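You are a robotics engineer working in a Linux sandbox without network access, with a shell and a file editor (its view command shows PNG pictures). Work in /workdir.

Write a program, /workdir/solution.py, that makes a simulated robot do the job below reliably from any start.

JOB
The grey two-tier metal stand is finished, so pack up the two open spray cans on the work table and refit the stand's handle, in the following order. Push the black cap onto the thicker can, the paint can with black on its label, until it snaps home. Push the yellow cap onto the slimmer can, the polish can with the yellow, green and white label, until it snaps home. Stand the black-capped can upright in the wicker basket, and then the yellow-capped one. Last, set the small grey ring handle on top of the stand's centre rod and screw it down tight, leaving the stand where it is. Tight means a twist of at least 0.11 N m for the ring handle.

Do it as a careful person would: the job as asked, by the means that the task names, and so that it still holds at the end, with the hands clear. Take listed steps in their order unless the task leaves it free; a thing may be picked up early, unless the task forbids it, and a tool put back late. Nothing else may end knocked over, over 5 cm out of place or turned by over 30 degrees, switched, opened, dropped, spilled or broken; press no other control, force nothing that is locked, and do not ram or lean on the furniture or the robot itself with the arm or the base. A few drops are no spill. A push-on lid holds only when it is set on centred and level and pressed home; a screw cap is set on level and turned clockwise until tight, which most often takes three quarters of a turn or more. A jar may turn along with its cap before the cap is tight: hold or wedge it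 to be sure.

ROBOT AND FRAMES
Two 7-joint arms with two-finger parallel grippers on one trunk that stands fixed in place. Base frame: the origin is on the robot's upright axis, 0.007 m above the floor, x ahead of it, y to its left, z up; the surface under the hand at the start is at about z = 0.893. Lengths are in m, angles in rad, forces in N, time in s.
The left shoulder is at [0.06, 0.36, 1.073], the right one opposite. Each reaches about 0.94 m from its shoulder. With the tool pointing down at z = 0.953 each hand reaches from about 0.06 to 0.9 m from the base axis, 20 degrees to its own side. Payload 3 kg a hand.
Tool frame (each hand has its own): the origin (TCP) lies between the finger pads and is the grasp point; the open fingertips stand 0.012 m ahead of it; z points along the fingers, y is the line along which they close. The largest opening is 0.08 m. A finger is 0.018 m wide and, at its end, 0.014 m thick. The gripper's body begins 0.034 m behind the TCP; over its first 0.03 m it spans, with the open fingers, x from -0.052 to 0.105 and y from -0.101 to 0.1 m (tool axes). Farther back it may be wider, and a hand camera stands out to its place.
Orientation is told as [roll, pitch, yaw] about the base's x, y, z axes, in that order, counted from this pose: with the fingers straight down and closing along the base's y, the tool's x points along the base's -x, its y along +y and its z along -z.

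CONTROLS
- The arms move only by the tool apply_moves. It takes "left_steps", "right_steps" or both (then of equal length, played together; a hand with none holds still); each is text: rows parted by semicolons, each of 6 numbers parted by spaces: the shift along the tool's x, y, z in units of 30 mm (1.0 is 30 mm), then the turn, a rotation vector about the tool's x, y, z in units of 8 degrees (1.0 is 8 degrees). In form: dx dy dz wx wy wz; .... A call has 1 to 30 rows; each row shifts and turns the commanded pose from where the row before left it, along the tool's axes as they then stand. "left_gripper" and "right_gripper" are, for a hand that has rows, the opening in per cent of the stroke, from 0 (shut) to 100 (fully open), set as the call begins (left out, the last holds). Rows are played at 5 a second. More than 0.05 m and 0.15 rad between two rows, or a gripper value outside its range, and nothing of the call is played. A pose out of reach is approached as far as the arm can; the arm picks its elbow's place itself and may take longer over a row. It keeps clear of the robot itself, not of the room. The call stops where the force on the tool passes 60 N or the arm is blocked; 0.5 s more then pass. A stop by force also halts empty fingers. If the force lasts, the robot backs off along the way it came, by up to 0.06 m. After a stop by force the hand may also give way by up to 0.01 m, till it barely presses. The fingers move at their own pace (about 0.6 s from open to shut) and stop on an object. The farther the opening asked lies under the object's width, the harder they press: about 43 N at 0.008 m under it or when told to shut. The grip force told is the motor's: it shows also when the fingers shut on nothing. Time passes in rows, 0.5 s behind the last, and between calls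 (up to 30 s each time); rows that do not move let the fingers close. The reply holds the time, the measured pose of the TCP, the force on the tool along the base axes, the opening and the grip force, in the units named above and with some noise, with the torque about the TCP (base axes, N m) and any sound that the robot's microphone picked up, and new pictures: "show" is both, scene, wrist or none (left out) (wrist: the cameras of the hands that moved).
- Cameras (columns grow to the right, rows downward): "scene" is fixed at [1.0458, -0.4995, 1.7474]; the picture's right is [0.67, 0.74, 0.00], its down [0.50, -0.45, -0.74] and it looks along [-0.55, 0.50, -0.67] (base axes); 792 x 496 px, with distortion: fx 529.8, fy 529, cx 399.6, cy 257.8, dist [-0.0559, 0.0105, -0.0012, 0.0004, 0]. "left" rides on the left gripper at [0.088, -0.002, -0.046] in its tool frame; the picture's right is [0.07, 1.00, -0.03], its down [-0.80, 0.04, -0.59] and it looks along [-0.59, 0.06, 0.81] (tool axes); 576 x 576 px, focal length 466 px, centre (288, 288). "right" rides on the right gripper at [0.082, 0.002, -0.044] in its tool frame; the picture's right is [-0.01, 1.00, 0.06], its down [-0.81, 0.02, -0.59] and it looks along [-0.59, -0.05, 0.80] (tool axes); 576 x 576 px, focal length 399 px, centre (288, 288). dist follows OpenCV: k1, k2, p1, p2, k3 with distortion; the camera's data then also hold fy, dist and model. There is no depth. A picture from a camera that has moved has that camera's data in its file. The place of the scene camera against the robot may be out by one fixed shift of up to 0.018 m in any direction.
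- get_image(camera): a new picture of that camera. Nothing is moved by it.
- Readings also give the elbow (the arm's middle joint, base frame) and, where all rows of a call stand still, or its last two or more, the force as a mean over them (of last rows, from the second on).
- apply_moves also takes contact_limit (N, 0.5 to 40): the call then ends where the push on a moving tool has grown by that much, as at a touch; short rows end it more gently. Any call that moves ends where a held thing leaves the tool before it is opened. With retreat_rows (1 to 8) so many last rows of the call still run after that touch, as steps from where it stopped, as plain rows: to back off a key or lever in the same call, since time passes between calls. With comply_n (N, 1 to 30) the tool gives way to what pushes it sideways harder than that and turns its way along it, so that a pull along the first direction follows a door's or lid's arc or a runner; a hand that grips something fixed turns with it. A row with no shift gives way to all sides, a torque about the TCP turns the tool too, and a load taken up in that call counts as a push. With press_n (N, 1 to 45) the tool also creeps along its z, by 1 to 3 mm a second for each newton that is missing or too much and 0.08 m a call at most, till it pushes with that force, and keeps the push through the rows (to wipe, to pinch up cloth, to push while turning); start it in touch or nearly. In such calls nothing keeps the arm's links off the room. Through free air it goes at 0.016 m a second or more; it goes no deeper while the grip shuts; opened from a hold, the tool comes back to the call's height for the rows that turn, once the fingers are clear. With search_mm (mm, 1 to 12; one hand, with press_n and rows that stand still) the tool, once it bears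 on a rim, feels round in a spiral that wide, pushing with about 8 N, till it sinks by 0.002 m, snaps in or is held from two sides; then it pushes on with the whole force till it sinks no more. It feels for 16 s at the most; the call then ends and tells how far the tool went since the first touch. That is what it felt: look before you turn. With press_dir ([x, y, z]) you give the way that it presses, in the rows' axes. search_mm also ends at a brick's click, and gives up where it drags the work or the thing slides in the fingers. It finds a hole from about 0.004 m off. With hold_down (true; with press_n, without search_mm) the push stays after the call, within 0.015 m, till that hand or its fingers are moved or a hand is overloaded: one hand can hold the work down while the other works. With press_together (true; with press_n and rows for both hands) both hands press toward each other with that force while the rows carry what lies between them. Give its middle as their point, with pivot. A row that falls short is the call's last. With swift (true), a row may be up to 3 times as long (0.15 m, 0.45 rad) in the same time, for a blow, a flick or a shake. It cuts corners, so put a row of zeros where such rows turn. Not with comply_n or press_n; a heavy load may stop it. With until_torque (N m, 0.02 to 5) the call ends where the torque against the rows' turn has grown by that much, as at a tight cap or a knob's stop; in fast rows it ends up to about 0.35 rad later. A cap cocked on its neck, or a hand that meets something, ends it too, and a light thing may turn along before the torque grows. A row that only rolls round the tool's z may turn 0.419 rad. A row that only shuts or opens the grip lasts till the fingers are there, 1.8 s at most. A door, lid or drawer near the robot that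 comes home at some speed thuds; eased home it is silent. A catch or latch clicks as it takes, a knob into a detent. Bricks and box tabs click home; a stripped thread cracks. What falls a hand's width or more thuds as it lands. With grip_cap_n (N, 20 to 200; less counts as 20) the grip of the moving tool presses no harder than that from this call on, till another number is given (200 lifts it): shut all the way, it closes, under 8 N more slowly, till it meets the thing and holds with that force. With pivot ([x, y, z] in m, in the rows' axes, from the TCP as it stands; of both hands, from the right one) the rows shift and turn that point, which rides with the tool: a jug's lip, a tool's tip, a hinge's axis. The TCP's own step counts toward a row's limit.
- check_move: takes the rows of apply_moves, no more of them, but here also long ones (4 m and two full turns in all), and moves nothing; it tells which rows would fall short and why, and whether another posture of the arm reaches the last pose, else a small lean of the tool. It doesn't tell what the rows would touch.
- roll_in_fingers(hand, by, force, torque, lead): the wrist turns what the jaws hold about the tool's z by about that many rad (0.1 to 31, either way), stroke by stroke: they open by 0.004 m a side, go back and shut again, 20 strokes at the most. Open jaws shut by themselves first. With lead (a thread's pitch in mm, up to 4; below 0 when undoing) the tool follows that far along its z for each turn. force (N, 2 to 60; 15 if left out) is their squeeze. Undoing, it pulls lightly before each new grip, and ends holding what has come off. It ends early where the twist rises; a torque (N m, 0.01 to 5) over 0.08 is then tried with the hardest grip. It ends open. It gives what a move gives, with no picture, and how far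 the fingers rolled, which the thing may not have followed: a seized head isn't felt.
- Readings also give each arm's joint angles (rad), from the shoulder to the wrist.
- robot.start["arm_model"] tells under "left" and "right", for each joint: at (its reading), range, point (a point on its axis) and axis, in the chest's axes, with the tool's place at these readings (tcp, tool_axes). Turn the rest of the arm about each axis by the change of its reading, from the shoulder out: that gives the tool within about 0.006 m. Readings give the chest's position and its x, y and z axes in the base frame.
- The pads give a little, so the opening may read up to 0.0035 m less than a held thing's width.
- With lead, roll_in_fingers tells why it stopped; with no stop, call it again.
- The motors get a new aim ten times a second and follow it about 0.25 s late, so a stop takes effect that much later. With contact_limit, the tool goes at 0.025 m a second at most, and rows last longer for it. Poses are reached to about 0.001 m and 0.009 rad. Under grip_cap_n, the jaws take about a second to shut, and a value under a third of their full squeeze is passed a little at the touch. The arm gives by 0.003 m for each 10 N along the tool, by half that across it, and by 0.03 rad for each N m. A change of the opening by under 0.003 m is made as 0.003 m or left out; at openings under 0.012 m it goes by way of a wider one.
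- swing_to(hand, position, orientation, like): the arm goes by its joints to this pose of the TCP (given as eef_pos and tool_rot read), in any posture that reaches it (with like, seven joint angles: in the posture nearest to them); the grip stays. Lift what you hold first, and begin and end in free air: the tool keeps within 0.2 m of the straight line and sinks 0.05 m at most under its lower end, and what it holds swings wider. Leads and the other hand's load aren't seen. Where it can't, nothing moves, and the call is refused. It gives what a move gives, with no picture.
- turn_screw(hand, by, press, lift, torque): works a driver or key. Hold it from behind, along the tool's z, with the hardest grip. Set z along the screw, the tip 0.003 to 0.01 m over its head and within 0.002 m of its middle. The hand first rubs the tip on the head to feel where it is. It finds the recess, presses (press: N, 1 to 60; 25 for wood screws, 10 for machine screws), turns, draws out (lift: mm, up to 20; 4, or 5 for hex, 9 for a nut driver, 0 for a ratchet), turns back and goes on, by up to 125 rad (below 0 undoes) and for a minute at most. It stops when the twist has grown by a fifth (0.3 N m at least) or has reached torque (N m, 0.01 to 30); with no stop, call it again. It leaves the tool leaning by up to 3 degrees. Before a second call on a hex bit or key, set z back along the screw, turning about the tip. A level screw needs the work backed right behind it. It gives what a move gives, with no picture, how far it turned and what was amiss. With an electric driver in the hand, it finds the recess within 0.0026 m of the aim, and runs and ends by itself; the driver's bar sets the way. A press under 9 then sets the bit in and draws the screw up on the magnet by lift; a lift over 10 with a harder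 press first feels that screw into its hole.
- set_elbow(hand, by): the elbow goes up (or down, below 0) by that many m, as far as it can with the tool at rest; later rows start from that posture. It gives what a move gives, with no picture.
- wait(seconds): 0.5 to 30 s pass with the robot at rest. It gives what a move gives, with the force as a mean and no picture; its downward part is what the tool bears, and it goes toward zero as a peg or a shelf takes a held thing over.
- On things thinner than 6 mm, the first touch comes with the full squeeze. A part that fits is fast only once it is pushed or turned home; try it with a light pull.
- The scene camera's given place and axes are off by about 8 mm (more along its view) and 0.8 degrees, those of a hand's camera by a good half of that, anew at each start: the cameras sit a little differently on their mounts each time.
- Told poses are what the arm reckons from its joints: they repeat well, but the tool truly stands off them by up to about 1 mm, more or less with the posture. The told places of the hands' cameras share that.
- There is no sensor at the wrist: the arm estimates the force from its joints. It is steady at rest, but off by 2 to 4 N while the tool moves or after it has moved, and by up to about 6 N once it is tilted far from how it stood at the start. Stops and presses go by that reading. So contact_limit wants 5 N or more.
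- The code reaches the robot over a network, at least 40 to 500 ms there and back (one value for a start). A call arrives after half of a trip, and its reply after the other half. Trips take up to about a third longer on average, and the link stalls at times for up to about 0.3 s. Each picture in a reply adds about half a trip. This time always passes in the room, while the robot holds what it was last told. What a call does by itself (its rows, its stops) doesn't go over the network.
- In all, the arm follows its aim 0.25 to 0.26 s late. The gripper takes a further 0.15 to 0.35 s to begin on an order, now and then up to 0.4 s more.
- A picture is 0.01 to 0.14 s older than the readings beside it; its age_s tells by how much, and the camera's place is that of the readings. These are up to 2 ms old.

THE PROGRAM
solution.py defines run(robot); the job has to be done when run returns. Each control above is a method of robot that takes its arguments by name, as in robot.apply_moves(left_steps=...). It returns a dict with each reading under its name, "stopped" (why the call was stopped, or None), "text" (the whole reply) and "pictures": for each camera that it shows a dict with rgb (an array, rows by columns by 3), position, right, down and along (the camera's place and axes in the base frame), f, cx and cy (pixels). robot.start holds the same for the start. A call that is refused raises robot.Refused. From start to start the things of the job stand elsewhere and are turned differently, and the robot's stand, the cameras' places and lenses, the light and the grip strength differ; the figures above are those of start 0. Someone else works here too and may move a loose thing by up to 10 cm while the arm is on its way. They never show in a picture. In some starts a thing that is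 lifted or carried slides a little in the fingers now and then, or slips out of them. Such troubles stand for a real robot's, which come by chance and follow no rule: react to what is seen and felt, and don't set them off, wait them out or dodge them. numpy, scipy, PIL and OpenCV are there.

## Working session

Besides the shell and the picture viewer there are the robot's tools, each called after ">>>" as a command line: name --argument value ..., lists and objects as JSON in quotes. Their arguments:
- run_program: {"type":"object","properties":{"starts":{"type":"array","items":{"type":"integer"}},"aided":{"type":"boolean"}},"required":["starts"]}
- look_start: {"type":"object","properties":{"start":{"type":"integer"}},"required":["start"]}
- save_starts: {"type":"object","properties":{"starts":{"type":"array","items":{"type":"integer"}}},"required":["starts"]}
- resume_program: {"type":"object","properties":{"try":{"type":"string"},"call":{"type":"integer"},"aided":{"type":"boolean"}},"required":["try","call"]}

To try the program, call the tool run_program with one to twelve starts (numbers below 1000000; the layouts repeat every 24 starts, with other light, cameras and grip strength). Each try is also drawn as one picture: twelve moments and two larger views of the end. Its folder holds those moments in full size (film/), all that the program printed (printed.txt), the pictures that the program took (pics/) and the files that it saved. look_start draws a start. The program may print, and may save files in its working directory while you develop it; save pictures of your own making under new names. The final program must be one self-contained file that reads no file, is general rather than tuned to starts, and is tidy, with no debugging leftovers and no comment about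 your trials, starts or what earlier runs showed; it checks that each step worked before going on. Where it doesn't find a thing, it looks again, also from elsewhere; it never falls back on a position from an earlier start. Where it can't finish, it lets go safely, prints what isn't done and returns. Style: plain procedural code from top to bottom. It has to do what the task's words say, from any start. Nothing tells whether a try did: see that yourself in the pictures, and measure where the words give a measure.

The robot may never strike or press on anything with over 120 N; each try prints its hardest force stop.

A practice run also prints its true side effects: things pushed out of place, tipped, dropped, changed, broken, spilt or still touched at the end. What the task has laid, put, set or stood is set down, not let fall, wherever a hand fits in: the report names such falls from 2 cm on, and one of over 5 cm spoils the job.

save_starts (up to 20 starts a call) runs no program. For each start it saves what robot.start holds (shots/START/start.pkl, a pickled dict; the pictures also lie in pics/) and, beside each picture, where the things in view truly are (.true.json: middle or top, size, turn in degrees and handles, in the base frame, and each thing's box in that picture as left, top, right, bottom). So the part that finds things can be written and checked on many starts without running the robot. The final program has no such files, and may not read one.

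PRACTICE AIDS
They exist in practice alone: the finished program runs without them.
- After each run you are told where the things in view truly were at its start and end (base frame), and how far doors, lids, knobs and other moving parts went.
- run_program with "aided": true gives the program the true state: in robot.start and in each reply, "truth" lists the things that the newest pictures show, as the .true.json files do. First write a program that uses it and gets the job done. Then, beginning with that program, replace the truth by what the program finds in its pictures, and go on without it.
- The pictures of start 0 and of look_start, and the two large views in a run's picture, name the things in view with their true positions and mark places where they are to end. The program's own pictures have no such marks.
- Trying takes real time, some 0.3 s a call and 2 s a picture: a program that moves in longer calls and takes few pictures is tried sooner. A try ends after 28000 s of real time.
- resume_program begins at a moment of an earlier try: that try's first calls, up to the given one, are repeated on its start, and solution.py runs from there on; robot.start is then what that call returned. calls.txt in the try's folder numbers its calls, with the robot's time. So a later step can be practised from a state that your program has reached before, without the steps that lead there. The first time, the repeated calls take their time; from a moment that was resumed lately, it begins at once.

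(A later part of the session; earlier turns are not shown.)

```bash
cd /workdir && cat parts/40_move.py parts/50_look.py
```

```text
# ---------------------------------------------------------------- moving

def act(control, **arguments):
    """Call one of the robot's controls, and note from its sounds whether a cap has snapped on or popped off."""
    STATE["reading"] = getattr(STATE["robot"], control)(**arguments)
    sounds = re.findall("snap|pop", " ".join(re.findall("heard:(.*)", STATE["reading"]["text"])))
    if sounds:
        tool = pose("left" if "left_steps" in arguments else arguments.get("hand", "right"))[0]
        things = [*WORLD["things"].values(), *WORLD["lost"].values(), *map(held_thing, STATE["held"])]
        can = min(things, key=lambda thing: np.linalg.norm(middle_of(thing) - tool) + 9 * ("can" not in thing["name"]))
        part = {can["name"].split()[0] + " cap"}
        STATE["done"] = STATE["done"] | part if sounds[-1] == "snap" else STATE["done"] - part
    return STATE["reading"]


def rows_through(hand, stops, step, sweep):
    """Rows that take the hand from where it is through these poses."""
    poses = [pose(hand)]
    for stop in stops:
        poses += between(hand, poses[-1], stop, step, sweep)
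    return [np.concatenate([(b[0] - a[0]) @ a[1] / 0.03, turn_between(a[1], b[1]) @ a[1] / np.radians(8)])
            for a, b in zip(poses, poses[1:])]


def still(count):
    return [np.zeros(6)] * count


def play(rows, **options):
    """Play rows for one or both hands, in as many calls as it takes, up to the first stop."""
    length = max(len(some) for some in rows.values())
    for first in range(0, length, 30):
        steps = {hand + "_steps": "; ".join(" ".join("%.5f" % value for value in row)
                                            for row in (some + still(length - len(some)))[first:first + 30])
                 for hand, some in rows.items()}
        if act("apply_moves", **steps, **options)["stopped"]:
            break
    return STATE["reading"]


def move(hand, *stops, step=0.035, sweep=0.13, **options):
    return play({hand: rows_through(hand, stops, step, sweep)}, **options)


def shifted(at, shift):
    return at[0] + shift, at[1]


def backed(at, distance):
    return shifted(at, -distance * at[1][:, 2])


def set_fingers(hand, opening):
    """Open or shut the fingers and wait for them; gives the opening that they reach."""
    play({hand: still(1)}, **{hand + "_gripper": min(100.0, 100 * opening / 0.08)})
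    return read(hand, "width")


def in_frame(thing, at):
    """A thing as it lies in a frame with this pose."""
    return dict(thing, position=(thing["position"] - at[0]) @ at[1], axes=at[1].T @ thing["axes"])


def from_frame(thing, at):
    return dict(thing, position=at[0] + at[1] @ thing["position"], axes=at[1] @ thing["axes"])


def tool_for(held, goal):
    """The tool's pose that brings a thing, as it lies in the hand, to the pose of goal."""
    axes = goal["axes"] @ held["axes"].T
    return goal["position"] - axes @ held["position"], axes


def holder(name):
    return next((hand for hand, load in STATE["held"].items() if load["name"] == name), None)


def held_thing(hand):
    return from_frame(STATE["held"][hand], pose(hand))


def loaded_hand(hand):
    load = [thing_balls(STATE["held"][hand])] if hand in STATE["held"] else []
    return np.vstack([hand_balls(read(hand, "width"))] + load)


def slack(hand):
    """How far the hand's load could slide down and still be held."""
    return thing_balls(held_thing(hand))[:, 2].max() - pose(hand)[0][2] if hand in STATE["held"] else 0.0


def check_load(hand):
    """Give up the step if what the hand held is gone."""
    if hand in STATE["held"]:
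        if STATE["reading"]["stopped"]:
            act("wait", seconds=0.5)
        if read(hand, "width") < 0.5 * STATE["held"][hand]["width"]:
            thing = held_thing(hand)
            del STATE["held"][hand]
            WORLD["lost"][thing["name"]] = thing
            raise RuntimeError("the %s slipped out of the fingers" % thing["name"])


def go(hand, *stops, **options):
    """Move through free air, and give up the step unless the hand arrives with its load."""
    stopped = move(hand, *stops, **options)["stopped"]
    check_load(hand)
    if stopped:
        raise RuntimeError("the %s hand was stopped: %s" % (hand, stopped))
    position, axes = pose(hand)
    if np.linalg.norm(position - stops[-1][0]) > 0.012 or np.linalg.norm(turn_between(axes, stops[-1][1])) > 0.08:
        raise RuntimeError("the %s hand did not reach its place" % hand)


def in_reach(hand, stops):
    """Whether the arm itself says that it can follow these poses."""
    rows = rows_through(hand, stops, 0.3, 0.5)
    text = "; ".join(" ".join("%.5f" % value for value in row) for row in rows[:30])
    return "fall short" not in STATE["robot"].check_move(**{hand + "_steps": text})["text"]


def raise_elbow(hand):
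    """Bring the elbow back up if it has drifted to one side."""
    if np.linalg.norm(read(hand, "elbow") - arm_shape(hand, [pose(hand)])[0][0, :2, :3].mean(axis=0)) > 0.06:
        act("set_elbow", hand=hand, by=0.1)


def rise(hand, height):
    """Go straight up by this much, or as far as the arm and the things over the hand allow."""
    poses = [shifted(pose(hand), UP * part) for part in np.linspace(0, height, 12)]
    gaps, spares = margins(hand, poses, loaded_hand(hand), all_but())
    free = np.logical_and.accumulate((gaps > min(gaps[0] - 0.002, 0.01)) & (spares >= min(spares[0], 0)))
    move(hand, poses[free.sum() - 1], step=0.015)
    check_load(hand)


def travel(hand, choices):
    """Go round all obstacles to the first of the choices that can be reached, and tell which it was.

    A choice is a list of poses: the hand goes to the first, and must be able to go on through the rest.
    """
    room, step = (max(0.035, slack(hand)), 0.03) if hand in STATE["held"] else (0.06, 0.04)
    raise_elbow(hand)
    for index, poses in enumerate(choices[:12]):
        stops = route(hand, pose(hand), poses[0], loaded_hand(hand), room)
        if stops and in_reach(hand, stops + poses[1:]):
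            go(hand, *stops, step=step)
            return index
    raise RuntimeError("the %s hand finds no free way" % hand)


# ---------------------------------------------------------------- looking

# Poses high above the table from which the two cameras see all of it: x, y, height, lean ahead, spin.
SURVEY = {"left": [(0.36, 0.4, 0.52, -0.1, 0.0), (0.5, 0.44, 0.52, 0.0, -1.2), (0.66, 0.32, 0.49, 0.7, -3.0),
                   (0.6, 0.12, 0.48, 0.3, -0.8), (0.42, 0.05, 0.48, 0.0, 0.9)],
          "right": [(0.4, -0.1, 0.48, 0.0, 0.7), (0.6, -0.55, 0.5, 0.35, 1.5), (0.64, -0.36, 0.48, 0.75, 2.9),
                    (0.4, -0.52, 0.52, -0.1, 0.0), (0.46, -0.26, 0.5, -0.15, -0.8)]}


def high_pose(x, y, height, lean, spin):
    return np.array([x, y, WORLD["table"] + height]), oriented([0, -lean, 0], spin)


def park(hand):
    """Bring the hand up beside its shoulder, and the arm into its usual posture."""
    rest = high_pose(0.34, 1.15 * shoulder(hand)[1], 0.5, 0.0, 0.0)
    if np.linalg.norm(pose(hand)[0] - rest[0]) > 0.02:
        travel(hand, [[rest]])
    if np.abs(read(hand, "joint angles")[[2, 4]]).max() > 0.3:
        act("swing_to", hand=hand, position=read(hand, "eef_pos").tolist(),
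            orientation=read(hand, "tool_rot").tolist(), like=[0, -0.3, 0, 1.6, 0, 1.9, 0])


def look(*hands):
    """Views from these hands as they stand, at rest."""
    pictures = play({hand: still(1) for hand in hands}, show="wrist")["pictures"]
    return [make_view(hand, pictures[hand]) for hand in hands]


def unhidden(view, thing):
    """The view without the pixels where its own hand's load or the other arm hides a thing."""
    view = dict(view, open=view["open"].copy())
    if view["hand"] in STATE["held"] and view["hand"] != holder(thing["name"]):
        load = held_thing(view["hand"])
        points = whole_outline(load, view)[0]
        cover(view, to_base(load, points + 0.002 * unit(points - points.mean(axis=0))))
    for *middle, radius in arm_balls(other_hand(view["hand"])):
        away, depth = np.linalg.norm(middle - view["position"]), (middle - view["position"]) @ view["axes"][:, 2]
        if away < np.linalg.norm(middle_of(thing) - view["position"]) and depth > 0.5 * away:
            centre = project(view, np.array(middle)).astype(int).tolist()
            cv2.circle(view["open"], centre, int(view["f"] * (radius + 0.003) / depth), 0.0, -1)
    return view


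def hidden_share(hand, eye, targets):
    """The share of these points that the other arm or a thing hides from eye."""
    lines = eye + (targets - eye) * np.linspace(0.1, 1 - 0.05 / np.linalg.norm(targets[0] - eye), 25)[:, None, None]
    balls = arm_balls(other_hand(hand))
    gaps = [distance_to(thing, lines) for thing in all_but()]
    gaps.append((np.linalg.norm(lines[:, :, None] - balls[:, :3], axis=-1) - balls[:, 3]).min(axis=2))
    return np.mean(np.min(gaps, axis=(0, 1)) < 0.005)


def point_camera(hand, target, eyes, tall=0.0):
    """Bring the camera to the handiest of these places from which it sees a target of this height."""
    rolls, targets = np.arange(0.1, 6.3, np.pi / 6), target + np.outer(np.linspace(-0.5, 0.5, 7), UP * tall)
    poses = [tool_for(STATE["mount"][hand], {"position": eye, "axes": frame(target - eye, heading(roll))})
             for eye in eyes for roll in rolls]
    gaps, spares = margins(hand, poses, loaded_hand(hand), all_but())
    costs = np.repeat([3 * hidden_share(hand, eye, targets) + 2 * np.linalg.norm(eye - target) for eye in eyes], 12)
    costs += effort(hand, poses) + [np.linalg.norm(at[0] - pose(hand)[0]) for at in poses]
    travel(hand, [[poses[k]] for k in np.argsort(costs) if gaps[k] > 0.04 and spares[k] > 0.005])


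def watch(hand, target, tall, distances, slopes):
    """Bring the camera of the other hand to where it sees target from the side; gives both hands' views."""
    towards = bearing(shoulder(other_hand(hand)) - target)
    point_camera(other_hand(hand), target, [target + away * unit(heading(towards + angle) + slope * UP)
                                            for angle in (-0.7, -0.35, 0.0, 0.35, 0.7)
                                            for away in distances for slope in slopes], tall)
    return look(*HANDS)


def survey():
    """Views of the whole table from both hands."""
    views = []
    for stops in zip(SURVEY["left"], SURVEY["right"]):
        rows = {hand: rows_through(hand, [high_pose(*stop)], 0.04, 0.14) + still(1) for hand, stop in zip(HANDS, stops)}
        reply = play(rows, show="wrist")
        if reply["stopped"]:
            raise RuntimeError("the look round the table was stopped: %s" % reply["stopped"])
        views += [make_view(hand, reply["pictures"][hand]) for hand in HANDS]
    return views


def remember(thing):
    WORLD["things"][thing["name"]] = thing
    WORLD["lost"].pop(thing["name"], None)
    return thing


def lose(name):
    WORLD["lost"][name] = WORLD["things"].pop(name)


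def candidates(name, views, area):
    """Where the views seem to show a thing, best first. One that has been lost may also have fallen over."""
    sized = [thing for thing in [*WORLD["lost"].values(), *all_but()] if thing["name"].split()[0] == name.split()[0]]
    scale = sized[0]["scale"] if sized else 1.0 if name == "stand" else None
    found = find_standing(name, views, area, scale)
    if "colour" in SHAPES[name] and WORLD["lost"] and sized and not (found and found[0]["merit"] > 0.85):
        found += find_fallen(make_thing(name, np.zeros(3), scale=scale), views, area)
    return found


def seek(name, views, area=WORK_AREA):
    """Look for a thing in these views, and remember it if it is there."""
    found = [find_basket(views)] if name == "basket" else candidates(name, views, area)
    cap = name.replace("capped can", "cap")
    if cap != name and cap not in STATE["done"]:
        found += candidates(name.replace("capped ", ""), views, area)
    found = [thing for thing in found if thing and thing["merit"] > 0.55]
    if found and remember(max(found, key=lambda thing: thing["merit"]))["name"] != name:
        WORLD["lost"][cap] = dict(WORLD["lost"].pop(name), name=cap)
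        raise RuntimeError("the %s has come off its can" % cap)


def first_look():
    """Measure the table and the cameras, and find the things of the job and the paint tin."""
    views = look(*HANDS) + survey()
    if not calibrate(views):
        raise RuntimeError("the table's height could not be measured")
    for view in views[-2:]:
        STATE["mount"][view["hand"]] = in_frame({key: view[key] for key in ("position", "axes")}, pose(view["hand"]))
    names = ("basket", "stand", "tin", "yellow can", "black can", "yellow cap", "black cap", "ring")
    for name in names:
        seek(name, views)
    for name in names:
        if name != "tin":
            known(name)
    STATE["done"].add("look")


def refit(thing, views):
    """The thing fitted anew near its known pose, or None if the views don't show it there."""
    reaches = (0.003, 0.002, 0.002, 0.0015) if thing["name"] == "ring" else (0.005, 0.004, 0.003, 0.002)
    fitted = fit_outline(thing, [unhidden(view, thing) for view in views], SLIDE + SPIN, reaches)
    fitted["merit"] = backing(fitted, 1)
    return fitted if fitted["merit"] > 0.4 else None


def confirm(name, views):
    """See that a thing is where it is thought to be, or give up the step."""
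    thing = refit(known(name), views)
    if not thing:
        lose(name)
        raise RuntimeError("the %s is not where it should be" % name)
    other_way = refit(flipped(thing), views) if name.endswith("cap") else None
    if other_way and other_way["merit"] > thing["merit"] + 0.1:
        remember(other_way)
        raise RuntimeError("the %s lies the other way round" % name)
    return remember(thing)


def look_round(middle):
    """Views of a place on the table from high up on several sides, by the nearer of the free hands."""
    hand = min(HANDS, key=lambda side: np.linalg.norm(shoulder(side) - middle) + 9 * (side in STATE["held"]))
    for side in HANDS:
        if side not in STATE["held"] and pose(side)[0][2] < WORLD["table"] + 0.3:
            rise(side, WORLD["table"] + 0.33 - pose(side)[0][2])
    if other_hand(hand) not in STATE["held"]:
        park(other_hand(hand))
    towards, views = bearing(shoulder(hand) - middle), []
    for sideways in (-0.2, 0.0, 0.2):
        eyes = [middle + heading(towards) * nearer + heading(towards + np.pi / 2) * sideways + UP * height
                for nearer in (0.2, 0.3, 0.42) for height in (0.44, 0.5)]
        try:
            point_camera(hand, middle + UP * 0.05, eyes)
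        except RuntimeError:
            continue
        views += look(hand)
    return views


def known(name):
    """A thing's pose; if that isn't known, it is searched for, first where it was last and then all over."""
    places = [(0.62, -0.15), (0.62, 0.2), (0.85, 0.0), (0.85, -0.35), (0.6, -0.55), (0.7, 0.4)]
    if name in WORLD["lost"]:
        last = WORLD["lost"][name]["position"][:2]
        places = [last] + sorted(places, key=lambda place: np.linalg.norm(place - last))
    for place in places:
        if name in WORLD["things"]:
            break
        middle = np.append(place, WORLD["table"])
        views = look_round(middle)
        if views:
            seek(name, views, around(middle, 0.28))
    if name not in WORLD["things"]:
        raise LookupError("the %s was not found" % name)
    return WORLD["things"][name]


def measure_basket():
    """Look down into the basket from over its corners, which shows how it leans; gives these views."""
    basket = known("basket")
    middle, views = to_base(basket, UP * 0.12), []
    park("left")
    for corner in ((1, 1), (1, -1), (-1, -1), (-1, 1)):
        offset = basket["axes"] @ np.append(np.multiply(corner, 0.1), 0)
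        inward = heading(bearing(shoulder("right") - middle))
        eyes = [middle + offset + UP * height + inward * nearer for height in (0.34, 0.4) for nearer in (0.03, 0.08)]
        point_camera("right", middle, eyes)
        views += look("right")
    basket = find_basket(views)
    if not basket or np.linalg.norm(to_base(basket, UP * 0.12) - middle) > 0.15:
        lose("basket")
        raise RuntimeError("the basket is not where it should be")
    remember(dict(basket, fresh=True))
    return views
```

```bash
cd /workdir && cat parts/60_handle.py
```

```text
# ---------------------------------------------------------------- taking and setting down

WIDE_OPEN = 0.08
LOOSE = ("black can", "yellow can", "black capped can", "yellow capped can", "black cap", "yellow cap")


def axis_grips(thing, tilts, share=0.5):
    """How a can or cap lies in a hand that leans from its axis by each of these angles (degrees).

    The fingers hold it as near to this share of its height as they can; tilts that the palm forbids are left out.
    """
    alone, grips = make_thing(thing["name"], np.zeros(3), scale=thing["scale"]), []
    spots = list(itertools.product(np.linspace(*SHAPES[thing["name"]]["grip"], 40) * thing["scale"][2],
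                                   np.arange(0, 0.0065, 0.001)))
    spots.sort(key=lambda spot: abs(spot[0] - share * size_of(thing, "height")) + 4 * spot[1])
    for tilt in np.radians(tilts):
        axes = oriented([0, -tilt, 0], 0.0)
        poses = [backed((UP * height, axes), back) for height, back in spots]
        clear = distance_to(alone, placed(PALM, poses)[..., :3]).min(axis=1) > 0.002
        if clear.any():
            grips.append(dict(in_frame(alone, poses[clear.argmax()]), opening=WIDE_OPEN,
                              width=2 * size_of(thing, "radius")))
    return grips


def side_grips(can):
    """The grip on a capped can that keeps the wrist highest.

    The pads hold the body, since a cap held alone is easily levered off. They reach over the cap's edge, so that
    they don't catch under it.
    """
    return axis_grips(can, range(-66, -91, -2), 1.0)[:1]


def spun(thing, count=36):
    """A round thing in the poses that look the same."""
    return [dict(thing, axes=thing["axes"] @ turn(UP * 2 * np.pi * k / count)) for k in range(count)]


def spun_like(thing, other):
    return dict(thing, axes=frame(thing["axes"][:, 2], other["axes"][:, 0]))


def ways_to_hold(hand, grip, places, things):
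    """Costs and poses, cheapest first, in which the open hand fits round a thing at any of these places."""
    poses = [tool_for(grip, place) for place in places]
    reached = [k for k in np.flatnonzero(arm_shape(hand, poses)[2] > 0) if poses[k][1][2, 2] < 0.1] if poses else []
    if not reached:
        return []
    poses, costs = [poses[k] for k in reached], np.array([places[k].get("cost", 0.0) for k in reached])
    near = [step for at in poses for step in (at, backed(at, 0.04), backed(at, 0.08), shifted(at, UP * 0.03))]
    room = margins(hand, near, hand_balls(grip["opening"]), things, False)
    gaps, spares = np.reshape(room, (2, -1, 4)).min(axis=2)
    costs += effort(hand, poses) + np.interp(gaps, (0.005, 0.014, 0.03), (1.3, 0.4, 0))
    return [(costs[k], poses[k]) for k in np.argsort(costs) if gaps[k] > 0.005 and spares[k] > 0]


def carrying_costs(hand, starts, ways):
    """The cost of each way to hold a load when coming from each start: a long turn tips the load of a leaning tool."""
    spins, ends = ([lean_and_spin(hand, *at)[1] for at in poses] for poses in (starts, [at for _, at in ways]))
    turns, lean = np.abs(np.subtract.outer(spins, ends)), np.linalg.norm(lean_and_spin(hand, *starts[0])[0])
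    return [cost for cost, _ in ways] + 0.1 * turns + 2 * lean ** 2 * (turns > LEVEL_TURN - 0.05)


def grip_plans(grips, starts, goals, hands=HANDS, gone=(), met=()):
    """Ways to take a thing so that it can be brought to one of the goals, cheapest first.

    Things that will be gone by then are in nobody's way, nor are those that the load is to meet at its goal.
    """
    plans = []
    for grip, hand in itertools.product(grips, hands):
        picks = ways_to_hold(hand, grip, starts, all_but(grip["name"], *gone))
        ways = ways_to_hold(hand, grip, goals if picks else [], all_but(grip["name"], *gone, *met))
        if ways:
            later = carrying_costs(hand, [at for _, at in picks], ways).min(axis=1)
            some = [{"cost": cost + more, "hand": hand, "grip": grip, "pose": at} for (cost, at), more in zip(picks, later)]
            plans += sorted(some, key=lambda plan: plan["cost"])[:3]
    return sorted(plans, key=lambda plan: plan["cost"])


def free_spots(thing, reach=0.72, count=6):
    """Places on the bare table near a thing and within this reach of the right shoulder, best first.

    They have room round them and, if it can be, lie off the right arm's way to the other cans.
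    """
    nearest = np.percentile(WORLD["bare"][:, 0], 3) + 0.05
    spots = level_grid((nearest, -0.4), (0.85, 0.2), 0.02, WORLD["table"]).reshape(-1, 3)
    spots = spots[np.linalg.norm(spots[:, None] - WORLD["bare"], axis=2).min(axis=1) < 0.04]
    room, in_the_way = np.full(len(spots), 0.14), np.zeros(len(spots))
    for other in all_but(thing["name"]):
        for height in (0.0, 0.08, 0.13):
            room = np.minimum(room, distance_to(other, spots + UP * height) + 0.03 * (size_of(other, "height") < 0.07))
        if "can" in other["name"]:
            wrist = other["position"] + 0.2 * heading(bearing(shoulder("right") - other["position"]))
            in_the_way += np.maximum(0.16 - np.linalg.norm(spots - wrist, axis=1), 0)
    stretch = np.maximum(np.linalg.norm((spots - shoulder("right"))[:, :2], axis=1) - reach, 0)
    chosen = []
    for k in np.argsort(2 * stretch + in_the_way + 0.3 * np.linalg.norm(spots - thing["position"], axis=1) - room):
        if room[k] > 0.075 and all(np.linalg.norm(spots[k] - spot) > 0.07 for spot in chosen):
            chosen.append(spots[k])
    return chosen[:count]


def let_go(hand, opening=WIDE_OPEN, distance=0.08):
    """Open the hand and draw it back; what it held is taken to stay where it is."""
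    if hand in STATE["held"]:
        remember(held_thing(hand))
        del STATE["held"][hand]
    set_fingers(hand, opening)
    move(hand, backed(pose(hand), 0.02), step=0.005)
    move(hand, backed(pose(hand), distance - 0.02), step=0.015)


def take(name, plans):
    """Take and lift a thing by the first plan that can be reached, after a last look at it; gives the hand."""
    if not plans:
        raise RuntimeError("no hand can get at the %s" % name)
    hand = plans[0]["hand"]
    plans = [plan for plan in plans if plan["hand"] == hand]
    park(other_hand(hand))
    if read(hand, "width") < WIDE_OPEN - 0.005:
        set_fingers(hand, WIDE_OPEN)
    plan = plans[travel(hand, [[backed(plan["pose"], 0.085), plan["pose"]] for plan in plans])]
    at, grip = tool_for(in_frame(known(name), plan["pose"]), confirm(name, look(hand))), plan["grip"]
    go(hand, backed(at, 0.07), step=0.01, **{hand + "_gripper": 100 * grip["opening"] / WIDE_OPEN})
    stopped = move(hand, at, step=0.01, contact_limit=8)["stopped"]
    width = 0.0 if stopped and np.linalg.norm(pose(hand)[0] - at[0]) > 0.003 else set_fingers(hand, 0.0)
    if not -0.01 < width - grip["width"] < 0.004 or width < 0.003:
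        let_go(hand, grip["opening"])
        lose(name)
        raise RuntimeError("the fingers did not close on the %s as they should" % name)
    del WORLD["things"][name]
    STATE["held"][hand] = dict(grip, width=width)
    go(hand, shifted(at, UP * 0.014), step=0.005)
    return hand


def measure_load(hand, views):
    """See whether the load has slid or swung in the fingers; it is taken not to have unless that shows plainly."""
    held, at = STATE["held"][hand], pose(hand)
    views, down = [in_frame(unhidden(view, held_thing(hand)), at) for view in views], unit(-UP @ at[1] * [1, 0, 1])
    ring = held["name"] == "ring"
    reaches, widest = ((0.003, 0.003, 0.002, 0.002), 0.6) if ring else ((0.007, 0.005, 0.004, 0.004), 0.24)
    stayed = fit_outline(held, views, SLIDE + RISE, reaches)
    moved = fit_best([from_frame(stayed if ring else held, (down * slid, turn([0, swing, 0])))
                      for slid in np.arange(0, max(slack(hand), 0.01), 0.003)
                      for swing in sorted(np.linspace(-widest, widest, 15), key=abs)],
                     views, SLIDE + RISE + (4,), reaches)
    plain = backing(moved, 1) > 0.45 and moved["support"].sum() > stayed["support"].sum() + 0.15
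    if ring and (plain or backing(stayed, 1) > 0.4):
        seen = moved if plain else stayed
        STATE["held"][hand] = dict(seen, position=seen["position"] * [1, 0, 1])
    elif plain:
        swung = from_frame(held, (np.zeros(3), moved["axes"] @ held["axes"].T))
        ways = np.column_stack([down, views[0]["position"] - middle_of(moved)])
        slid = np.linalg.lstsq(ways, moved["position"] - swung["position"], rcond=None)[0][0]
        STATE["held"][hand] = dict(swung, position=swung["position"] + max(slid, 0) * down)
    return held_thing(hand)


def touch_down(hand, at, leeway):
    """Lower the hand gently till it meets something; tells whether it did so within leeway of this pose.

    With a load it may also stop higher up, as far as that can have slid down in the fingers.
    """
    for _ in range(3):
        stopped = None
        if pose(hand)[0][2] > at[0][2] + 0.016:
            stopped = move(hand, shifted(at, UP * 0.012), step=0.01, contact_limit=6)["stopped"]
        stopped = stopped or move(hand, shifted(at, -UP * (leeway + 0.005)), step=0.002, contact_limit=6)["stopped"]
        check_load(hand)
        if not stopped or pose(hand)[0][2] < at[0][2] + 0.004 or read(hand, "contact_force")[2] > 5:
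            break
    return bool(stopped) and -leeway < pose(hand)[0][2] - at[0][2] < max(leeway, slack(hand))


def hover(hand, places, height, besides=()):
    """Carry the load to this height over the handiest of the places; gives the tool's pose for that place."""
    ways = ways_to_hold(hand, STATE["held"][hand], places, all_but(*besides))
    ways = [ways[k][1] for k in np.argsort(carrying_costs(hand, [pose(hand)], ways)[0])]
    return ways[travel(hand, [[shifted(at, UP * height), at] for at in ways])]


def set_down(hand, places):
    """Set the load on the table at one of these places, let go, and see that it stays."""
    name, opening = STATE["held"][hand]["name"], STATE["held"][hand]["opening"]
    at = hover(hand, places, 0.02)
    goal = from_frame(STATE["held"][hand], at)
    if not touch_down(hand, at, 0.015):
        rise(hand, 0.03)
        raise RuntimeError("the %s found nothing to rest on" % name)
    let_go(hand, opening)
    remember(goal)
    confirm(name, look(hand))


def upright_places(thing, spots):
    return [place for rank, spot in enumerate(spots)
            for place in spun(dict(thing, position=spot, axes=np.eye(3), cost=0.3 * rank))]


def any_grips(thing):
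    if "capped" in thing["name"]:
        return side_grips(thing)
    tilts = (-90, -82, -75, -68, -60, -45, -30, 0, 30, 45, 60)
    return axis_grips(thing, tilts, 0.72 if "can" in thing["name"] else 0.5)


def ways_to_move(name):
    thing = known(name)
    return grip_plans(any_grips(thing), spun(thing), spun(thing))


def helpful_move(names, planner):
    """Plans to stand one of these things on a free spot that leaves the planner a way; each has its "places"."""
    for thing in [WORLD["things"][name] for name in names if name in WORLD["things"]]:
        spots = []
        for spot in free_spots(thing):
            remember(dict(thing, position=spot, axes=np.eye(3)))
            if len(spots) < 3 and planner():
                spots.append(spot)
        remember(thing)
        places = upright_places(thing, spots)
        plans = grip_plans(any_grips(thing), spun(thing), places) if places else []
        if plans:
            return [dict(plan, places=places) for plan in plans]
    return []


def make_room(planner, name):
    """The planner's plans for a step with the named thing; if it has none, that or another is moved first."""
    neighbours = [other for other in LOOSE if other != name]
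    for _ in range(2):
        plans = planner()
        moves = [] if plans else helpful_move([name] + neighbours, planner)
        if not plans and not moves and not ways_to_move(name):
            moves = helpful_move(neighbours, lambda: ways_to_move(name))
        if not moves:
            return plans
        set_down(take(moves[0]["grip"]["name"], moves), moves[0]["places"])
    return planner()


def righting_plans(name):
    """Plans, each with its "places", to stand a fallen thing up, or to lay a cap on its side that is on its head."""
    thing = known(name)
    spots = free_spots(thing, count=3)
    tilts, places = (-90, -82, -75, -60, -45, 45, 60), upright_places(thing, spots)
    if thing["axes"][2, 2] < -0.7:
        tilts = (-150, -135, -120, 120, 135, 150)
        places = [way for spot in spots for angle in np.arange(0, 6.2, np.pi / 6)
                  for way in spun(toppled(thing, spot, np.pi / 2, angle), 2)]
    level = dict(thing, axes=frame(thing["axes"][:, 2], [0.01, 0, 1]))
    return [dict(plan, places=places) for plan in grip_plans(axis_grips(thing, tilts, 0.48), spun(level), places)]


def stand_up(name):
    """Find a can or cap, and stand it upright if it isn't."""
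    for _ in range(3):
        if known(name)["axes"][2, 2] > 0.97:
            return
        plans = make_room(lambda: righting_plans(name), name)
        set_down(take(name, plans), plans[0]["places"])
    raise RuntimeError("the %s does not stay upright" % name)
```

```bash
cd /workdir && cat parts/70_cans.py parts/80_ring.py parts/90_job.py
```

```text
# ---------------------------------------------------------------- the cans

def seated_cap(colour):
    """The cap as it sits on its can."""
    can = known(colour + " can")
    rise_to_seat = SHAPES[colour + " capped can"]["height"] - SHAPES[colour + " cap"]["height"]
    return make_thing(colour + " cap", to_base(can, UP * rise_to_seat), can["axes"], can["scale"])


def capping_plans(colour):
    cap, over = known(colour + " cap"), seated_cap(colour)
    over["position"] += UP * 0.04
    return grip_plans(axis_grips(cap, (0, 15, 30, -30, -45, -60), 0.45), spun(cap), spun(over), met=(colour + " can",))


def packing_plans(can, limit, gone=()):
    """The right hand's plans, up to some cost, for bringing a capped can into the basket."""
    plans = grip_plans(side_grips(can), spun(can), basket_places(can), ("right",), gone)
    return [plan for plan in plans if plan["cost"] < limit]


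def handy_plans(colour):
    """The plans for capping that are easy on the arm and leave the can where it can be taken up."""
    plans = [plan for plan in capping_plans(colour) if plan["cost"] < 2.2]
    can = dict(known(colour + " can"), name=colour + " capped can")
    gone = (colour + " can", "black cap", "yellow cap", "black capped can")
    return plans if plans and (floor_rise(can["position"]) or packing_plans(can, 3.6, gone)) else []


def fetch_cap(colour):
    """Take the cap, first bringing its can or something in the way to a better place if need be; gives the hand."""
    for name in (colour + " can", colour + " cap"):
        stand_up(name)
    plans = make_room(lambda: handy_plans(colour), colour + " can")
    return take(colour + " cap", plans or make_room(lambda: capping_plans(colour), colour + " can"))


def set_cap_on(colour):
    """Set the cap loosely on its can."""
    hand = holder(colour + " cap") or fetch_cap(colour)
    hover(hand, spun(seated_cap(colour)), 0.07, (colour + " can",))
    views = watch(hand, seated_cap(colour)["position"], 0.2, (0.3, 0.38, 0.46, 0.56), (0.3, 0.6))
    measure_load(hand, [view for view in views if view["hand"] != hand])
    confirm(colour + " can", views)
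    at = tool_for(STATE["held"][hand], spun_like(seated_cap(colour), held_thing(hand)))
    go(hand, shifted(at, UP * 0.04), step=0.01)
    if not touch_down(hand, at, 0.007):
        rise(hand, 0.06)
        raise RuntimeError("the %s cap did not go onto its can" % colour)
    del STATE["held"][hand]
    let_go(hand)
    remember(dict(WORLD["things"].pop(colour + " can"), name=colour + " capped can"))
    confirm(colour + " capped can", look(hand))


def press(hand, force, rows, **options):
    return play({hand: rows}, press_n=force, press_dir=(-UP @ pose(hand)[1]).tolist(), **options)


def fingertip_grips(can):
    """How a capped can lies under shut fingers whose lowest edge rests on the middle of its cap."""
    alone, grips = make_thing(can["name"], np.zeros(3), scale=can["scale"]), []
    for tilt in np.radians((0, 15, 30, -30, -45, -60)):
        axes = oriented([0, -tilt, 0], 0.0)
        tip = np.array([0.007 * np.sign(tilt), 0, 0.012])
        grips.append(dict(in_frame(alone, (UP * size_of(can, "height") - axes @ tip, axes)), opening=0.0))
    return grips


def snap_cap(colour):
    """Push on the cap with shut fingers till it snaps home."""
    stand_up(colour + " capped can")
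    can = known(colour + " capped can")
    plans = [(cost + np.linalg.norm(pose(hand)[0] - at[0]), hand, at) for hand in HANDS for grip in fingertip_grips(can)
             for cost, at in ways_to_hold(hand, grip, spun(can), all_but(can["name"]))[:3]]
    if not plans:
        raise RuntimeError("no hand can get at the %s cap" % colour)
    plans.sort(key=lambda plan: plan[0])
    hand = plans[0][1]
    ways = [at for _, side, at in plans if side == hand]
    if margins(hand, ways[:1], hand_balls(0.0), [])[0][0] < 0.06:
        park(other_hand(hand))
    set_fingers(hand, 0.0)
    at = ways[travel(hand, [[shifted(at, UP * 0.02), at] for at in ways])]
    touched = touch_down(hand, at, 0.01)
    for force in (25, 45):
        if touched and colour + " cap" not in STATE["done"]:
            press(hand, force, still(10))
    if touched and colour + " cap" not in STATE["done"]:
        move(hand, shifted(pose(hand), -UP * 0.002), step=0.0005)
    move(hand, shifted(pose(hand), UP * 0.045), step=0.005)
    set_fingers(hand, WIDE_OPEN)
    if colour + " cap" not in STATE["done"]:
        lose(can["name"])
        raise RuntimeError("the %s cap did not snap home" % colour)


def cap_can(colour):
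    if not any(colour + " capped can" in WORLD[kind] for kind in ("things", "lost")):
        set_cap_on(colour)
    if colour + " cap" not in STATE["done"]:
        snap_cap(colour)


def basket_places(can):
    """How a can may be set on the basket's floor, if need be leaning a little to keep the wrist off the rim.

    The middle line and the lower side of the floor are liked best.
    """
    basket, radius, places = known("basket"), size_of(can, "radius"), []
    free = BASKET_CORE * basket["scale"][:2] - radius
    for along, across in itertools.product((-0.85, -0.6, 0.6, 0.85), (-0.7, -0.35, 0.0, 0.35, 0.7)):
        offset = basket["axes"] @ np.append(free * [along, across], 0.008)
        foot = basket["position"] + offset
        if all(distance_to(thing, foot + UP * 0.05) > radius + 0.03 for thing in all_but("basket", can["name"])):
            places += [dict(way, position=foot + UP * lean * radius, axes=way["axes"] @ turn([0, -lean, 0]),
                            cost=0.2 * abs(across) + 30 * offset[2] + 7 * lean)
                       for way in spun(dict(can, axes=basket["axes"]), 24) for lean in (0.0, 0.05, 0.1)]
    return [place for place in places if place["axes"][2, 2] > np.cos(0.16)]


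def set_in_basket(colour):
    name, hand = colour + " capped can", "right"
    if not known("basket").get("fresh"):
        measure_basket()
    known("basket")["fresh"] = False
    take(name, make_room(lambda: packing_plans(known(name), 4.6), name) or packing_plans(known(name), np.inf))
    goal = from_frame(STATE["held"][hand], hover(hand, basket_places(STATE["held"][hand]), 0.1))
    if colour + " cap" not in STATE["done"]:
        raise RuntimeError("the %s cap has come loose" % colour)
    can = measure_load(hand, watch(hand, middle_of(held_thing(hand)), 0.2, (0.42, 0.5, 0.58, 0.66), (0.4, 0.7))[:1])
    if not touch_down(hand, tool_for(STATE["held"][hand], spun_like(goal, can)), 0.015):
        rise(hand, 0.1)
        raise RuntimeError("the %s did not come to stand on the basket's floor" % name)
    let_go(hand)
    remember(dict(goal, axes=known("basket")["axes"]))
    rise(hand, 0.12)


def check_basket():
    """See which cans stand upright in the basket."""
    views = measure_basket()
    for colour in ("black", "yellow"):
        name = colour + " capped can"
        STATE["done"].discard(colour + " can")
        if name in WORLD["things"] and floor_rise(known(name)["position"]):
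            can = fit_outline(known(name), views, SLIDE, (0.015, 0.012, 0.008, 0.006))
            can = fit_outline(can, views, SLIDE + RISE + TILT)
            if merit(remember(can), views) < 0.5:
                lose(name)
            if floor_rise(known(name)["position"]) and known(name)["axes"][2, 2] > 0.97:
                STATE["done"].add(colour + " can")


def pack_can(colour):
    name = colour + " capped can"
    stand_up(name)
    if not floor_rise(known(name)["position"]):
        set_in_basket(colour)
    check_basket()
    if colour + " can" not in STATE["done"]:
        raise RuntimeError("the %s does not stand in the basket" % name)


# ---------------------------------------------------------------- the ring handle

HUB_OPENING, WIRE_OPENING = 0.036, 0.024
SCREW_PUSH, TIGHT = 42, 0.25
# How the ring lies in the hand that pinches the top of its loop, with the hub pointing along the fingers.
PINCHED = {"position": np.array([0.0, 0.0, RING_RADIUS - 0.002]), "axes": frame([0, 1, 0], UP)}


def flat_grip(spot, direction, opening, width, tilt=0.0):
    """How the ring lies in a hand that took it from above at this spot, with the fingertips just off the table."""
    ring = flat_ring((0, 0), 0.0)
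    height = WORLD["table"] + 0.0015 + 0.012 * np.cos(tilt) + 0.008 * abs(np.sin(tilt))
    axes = frame(-UP, heading(direction)) @ turn([0, tilt, 0])
    position = np.append(to_base(ring, spot)[:2] - 0.009 * axes[:2, 2], height)
    return dict(in_frame(ring, (position, axes)), opening=opening, width=width)


def hub_grip():
    return flat_grip(np.array([0.038, 0, 0]), 0.0, HUB_OPENING, 0.016)


def hub_plans(ring):
    return grip_plans([hub_grip()], [ring], [ring], ("right",))


def lay_ring_ready():
    """Take the ring by its wire and lay it where the right hand has room to take its hub."""
    ring = known("ring")
    places = [flat_ring(spot, angle) for spot in free_spots(ring, 0.68, 2) for angle in np.arange(0, 6.2, np.pi / 8)]
    places = [dict(place, cost=plan["cost"]) for place in places for plan in hub_plans(place)]
    for tilts in ((0.0,), (-0.2, 0.2), (-0.45, 0.45)):
        grips = [flat_grip(RING_RADIUS * heading(angle), angle + side * np.pi / 2, WIRE_OPENING, 0.007, tilt)
                 for angle in np.radians(np.arange(60, 301, 15)) for side in (-1, 1) for tilt in tilts]
        plans = grip_plans(grips, [ring], places)
        if plans:
            break
    set_down(take("ring", plans), places)


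def hand_over():
    """The right hand shows the ring by its hub, and the left pinches the top of its loop."""
    places = [(np.array([x, y, WORLD["table"] + height]), frame([0, 1, -1], [0, -1, -1]))
              for height in (0.2, 0.26, 0.32) for x in (0.43, 0.37, 0.5) for y in (-0.05, 0.0, -0.1)]
    pinches = [tool_for(PINCHED, from_frame(STATE["held"]["right"], at)) for at in places]
    rooms = [margins(hand, poses, hand_balls(0.04), all_but(), False)
             for hand, ats in (("right", places), ("left", pinches)) for poses in (ats, [backed(at, 0.08) for at in ats])]
    good = np.all([(gaps > 0.025) & (spares > 0) for gaps, spares in rooms], axis=0)
    travel("right", [[at] for at, fine in zip(places, good) if fine])
    set_fingers("left", 0.04)
    travel("left", [[backed(tool_for(PINCHED, held_thing("right")), 0.09)]])
    at = tool_for(PINCHED, measure_load("right", look(*HANDS)))
    go("left", backed(at, 0.04), step=0.015)
    go("left", at, step=0.01, contact_limit=10)
    width = set_fingers("left", 0.0)
    if not 0.003 < width < 0.01:
        let_go("left", 0.04)
        raise RuntimeError("the left hand missed the ring")
    STATE["held"]["left"] = dict(STATE["held"].pop("right"), width=width, **PINCHED)
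    let_go("right", HUB_OPENING, 0.1)
    measure_load("left", look(*HANDS))


def on_rod(hand):
    """The tool's pose that sets the ring's hub upright on the stand's rod."""
    ring = held_thing(hand)
    flat = unit(ring["axes"][:, 2] * [1, 1, 0])
    top = to_base(known("stand"), UP * SHAPES["stand"]["height"])
    return tool_for(STATE["held"][hand], {"position": top + UP * HUB_END, "axes": frame(flat, -UP)})


def set_ring_on(hand):
    """Lower the ring onto the rod, with its loop facing the other hand's camera."""
    top = to_base(known("stand"), UP * SHAPES["stand"]["height"])
    towards = bearing(shoulder("right") - top)
    over = top + UP * (HUB_END + RING_RADIUS + 0.025)
    travel(hand, [[(over, oriented([0, 0, 0], towards + np.pi / 2 + spin))] for spin in (0.0, 0.3, -0.3)])
    point_camera("right", top + UP * 0.03, [top + heading(towards + angle) * away + UP * height
                                            for angle in (-0.2, 0, 0.2) for away in (0.24, 0.3, 0.38)
                                            for height in (0.08, 0.14)])
    views = look(*HANDS)
    measure_load(hand, views)
    confirm("stand", views)
    at = on_rod(hand)
    go(hand, shifted(at, UP * 0.012), step=0.005, sweep=0.05)
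    if not touch_down(hand, at, 0.006):
        rise(hand, 0.04)
        raise RuntimeError("the ring missed the rod")


def roll(hand, angle, sweep, **options):
    """Turn the tool clockwise about the stand's rod; tells whether the twist stopped it."""
    start, axis = pose(hand), known("stand")["position"]
    stops = [(axis + turn(-UP * part) @ (start[0] - axis), turn(-UP * part) @ start[1])
             for part in np.linspace(0, angle, int(abs(angle) / sweep) + 2)[1:]]
    return "torque" in (move(hand, *stops, sweep=1.0, **options)["stopped"] or "")


def screw_to(hand, spin):
    """Turn the ring on till the tool has this spin; tells whether it came tight before that.

    The push keeps the light stand from turning along. One rise of the twist may be noise; three in a row are not.
    """
    rises = 0
    for _ in range(12):
        remaining = lean_and_spin(hand, *pose(hand))[1] - spin
        if rises == 3 or (remaining < 0.05 and not rises):
            break
        press(hand, SCREW_PUSH, still(5))
        angle, sweep = (0.14, 0.02) if rises else (remaining, 0.112)
        rises = rises + 1 if roll(hand, angle, sweep, press_n=SCREW_PUSH, until_torque=TIGHT) else 0
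    press(hand, 1, still(8))
    return rises == 3


def thread_holds(hand):
    """Pull lightly on the ring, and see whether the stand follows."""
    start, heights = pose(hand), []
    for lift in (0.0, 0.006, 0.012):
        move(hand, shifted(start, UP * lift), step=0.002)
        guesses = [changed(known("stand"), np.eye(9)[2] * up) for up in np.arange(0, lift + 0.001, 0.002)]
        heights.append(fit_best(guesses, look(other_hand(hand)), RISE, (0.003, 0.002, 0.002))["position"][2])
        if lift and heights[-1] - heights[0] > 0.4 * lift:
            move(hand, start, step=0.002)
            return True
    return False


def start_thread(hand):
    """Give the ring its first part of a turn, and let go of it once it holds."""
    press(hand, 12, still(4))
    roll(hand, 1.3, 0.1, press_n=12)
    press(hand, 1, still(6))
    if not thread_holds(hand):
        rise(hand, 0.03)
        raise RuntimeError("the ring's thread did not take")
    del STATE["held"][hand]
    set_fingers(hand, WIDE_OPEN)


def screw_ring(hand):
    """Screw the ring down in half turns, with the fingers across its loop and the palm on top of it."""
    spin, stand = lean_and_spin(hand, *pose(hand))[1] + np.pi / 2, known("stand")
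    middle = to_base(stand, UP * (SHAPES["stand"]["height"] + HUB_END + RING_RADIUS + WIRE_RADIUS + PALM[0, 2]))
    for stroke in range(10):
        at = (middle, oriented([0, 0, 0], spin + np.pi / 2 * (stroke > 0)))
        move(hand, (pose(hand)[0] + UP * 0.004, pose(hand)[1]), shifted(at, UP * 0.008), sweep=0.14)
        if not touch_down(hand, at, 0.012) or abs(set_fingers(hand, 0.0) - 2 * (RING_RADIUS + WIRE_RADIUS)) > 0.008:
            break
        middle = np.append(middle[:2], pose(hand)[0][2])
        if screw_to(hand, spin - np.pi / 2):
            STATE["done"].add("ring")
            break
        set_fingers(hand, WIDE_OPEN)
    let_go(hand, distance=0.09)
    if "ring" not in STATE["done"]:
        raise LookupError("the ring did not come tight")


def fit_ring():
    if not holder("ring"):
        if not any(plan["cost"] < 2.0 for plan in hub_plans(known("ring"))):
            lay_ring_ready()
        take("ring", hub_plans(known("ring")))
    if holder("ring") == "right":
        hand_over()
    set_ring_on("left")
    start_thread("left")
    screw_ring("left")


# ---------------------------------------------------------------- the job

def put_aside(hand):
    """Set what the hand holds on a free spot of the table."""
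    load = held_thing(hand)
    spots = free_spots(dict(load, position=np.append(load["position"][:2], WORLD["table"])), count=3)
    if load["name"] == "ring":
        set_down(hand, [flat_ring(spot, angle) for spot in spots for angle in np.arange(0, 6.2, np.pi / 8)])
    else:
        set_down(hand, upright_places(load, spots))


def lower_and_let_go(hand):
    position, axes = pose(hand)
    move(hand, (np.append(position[:2], WORLD["table"] + 0.012), axes), step=0.005, contact_limit=6)
    let_go(hand)


def let_go_safely():
    """Set down what the hands still hold, if need be right where they are, and bring them clear."""
    for hand in HANDS:
        for step in (put_aside, lower_and_let_go, park):
            if hand in STATE["held"] or step is park:
                try:
                    step(hand)
                except (RuntimeError, LookupError, STATE["robot"].Refused) as trouble:
                    print("While clearing the %s hand: %s." % (hand, trouble))


# The parts of the job in their order: name, what it asks, and the step that does it with its arguments.
JOB = [("look", "find the things on the table", first_look),
       ("black cap", "push the black cap onto the paint can", cap_can, "black"),
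       ("yellow cap", "push the yellow cap onto the polish can", cap_can, "yellow"),
       ("black can", "stand the black-capped can in the basket", pack_can, "black"),
       ("yellow can", "stand the yellow-capped can in the basket", pack_can, "yellow"),
       ("ring", "screw the ring handle onto the stand", fit_ring)]


def parts_left():
    return [part for part in JOB if part[0] not in STATE["done"]]


def run(robot):
    STATE.update(robot=robot, reading=robot.start)
    STATE["model"] = {hand: {key: np.array(value) for key, value in robot.start["arm_model"][hand].items()}
                      for hand in HANDS}
    tries = []
    while parts_left() and tries.count(parts_left()[0]) < 8:
        tries.append(parts_left()[0])
        name, _, step, *arguments = tries[-1]
        try:
            for hand, load in list(STATE["held"].items()):
                if load["name"] != name or "can" in name or load["opening"] == WIRE_OPENING:
                    put_aside(hand)
            step(*arguments)
        except (RuntimeError, robot.Refused) as trouble:
            print("Trying again, since %s." % trouble)
        except LookupError as trouble:
            print("Giving up, since %s." % trouble)
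            break
    let_go_safely()
    for part in parts_left():
        print("Not done: %s." % part[1])
```

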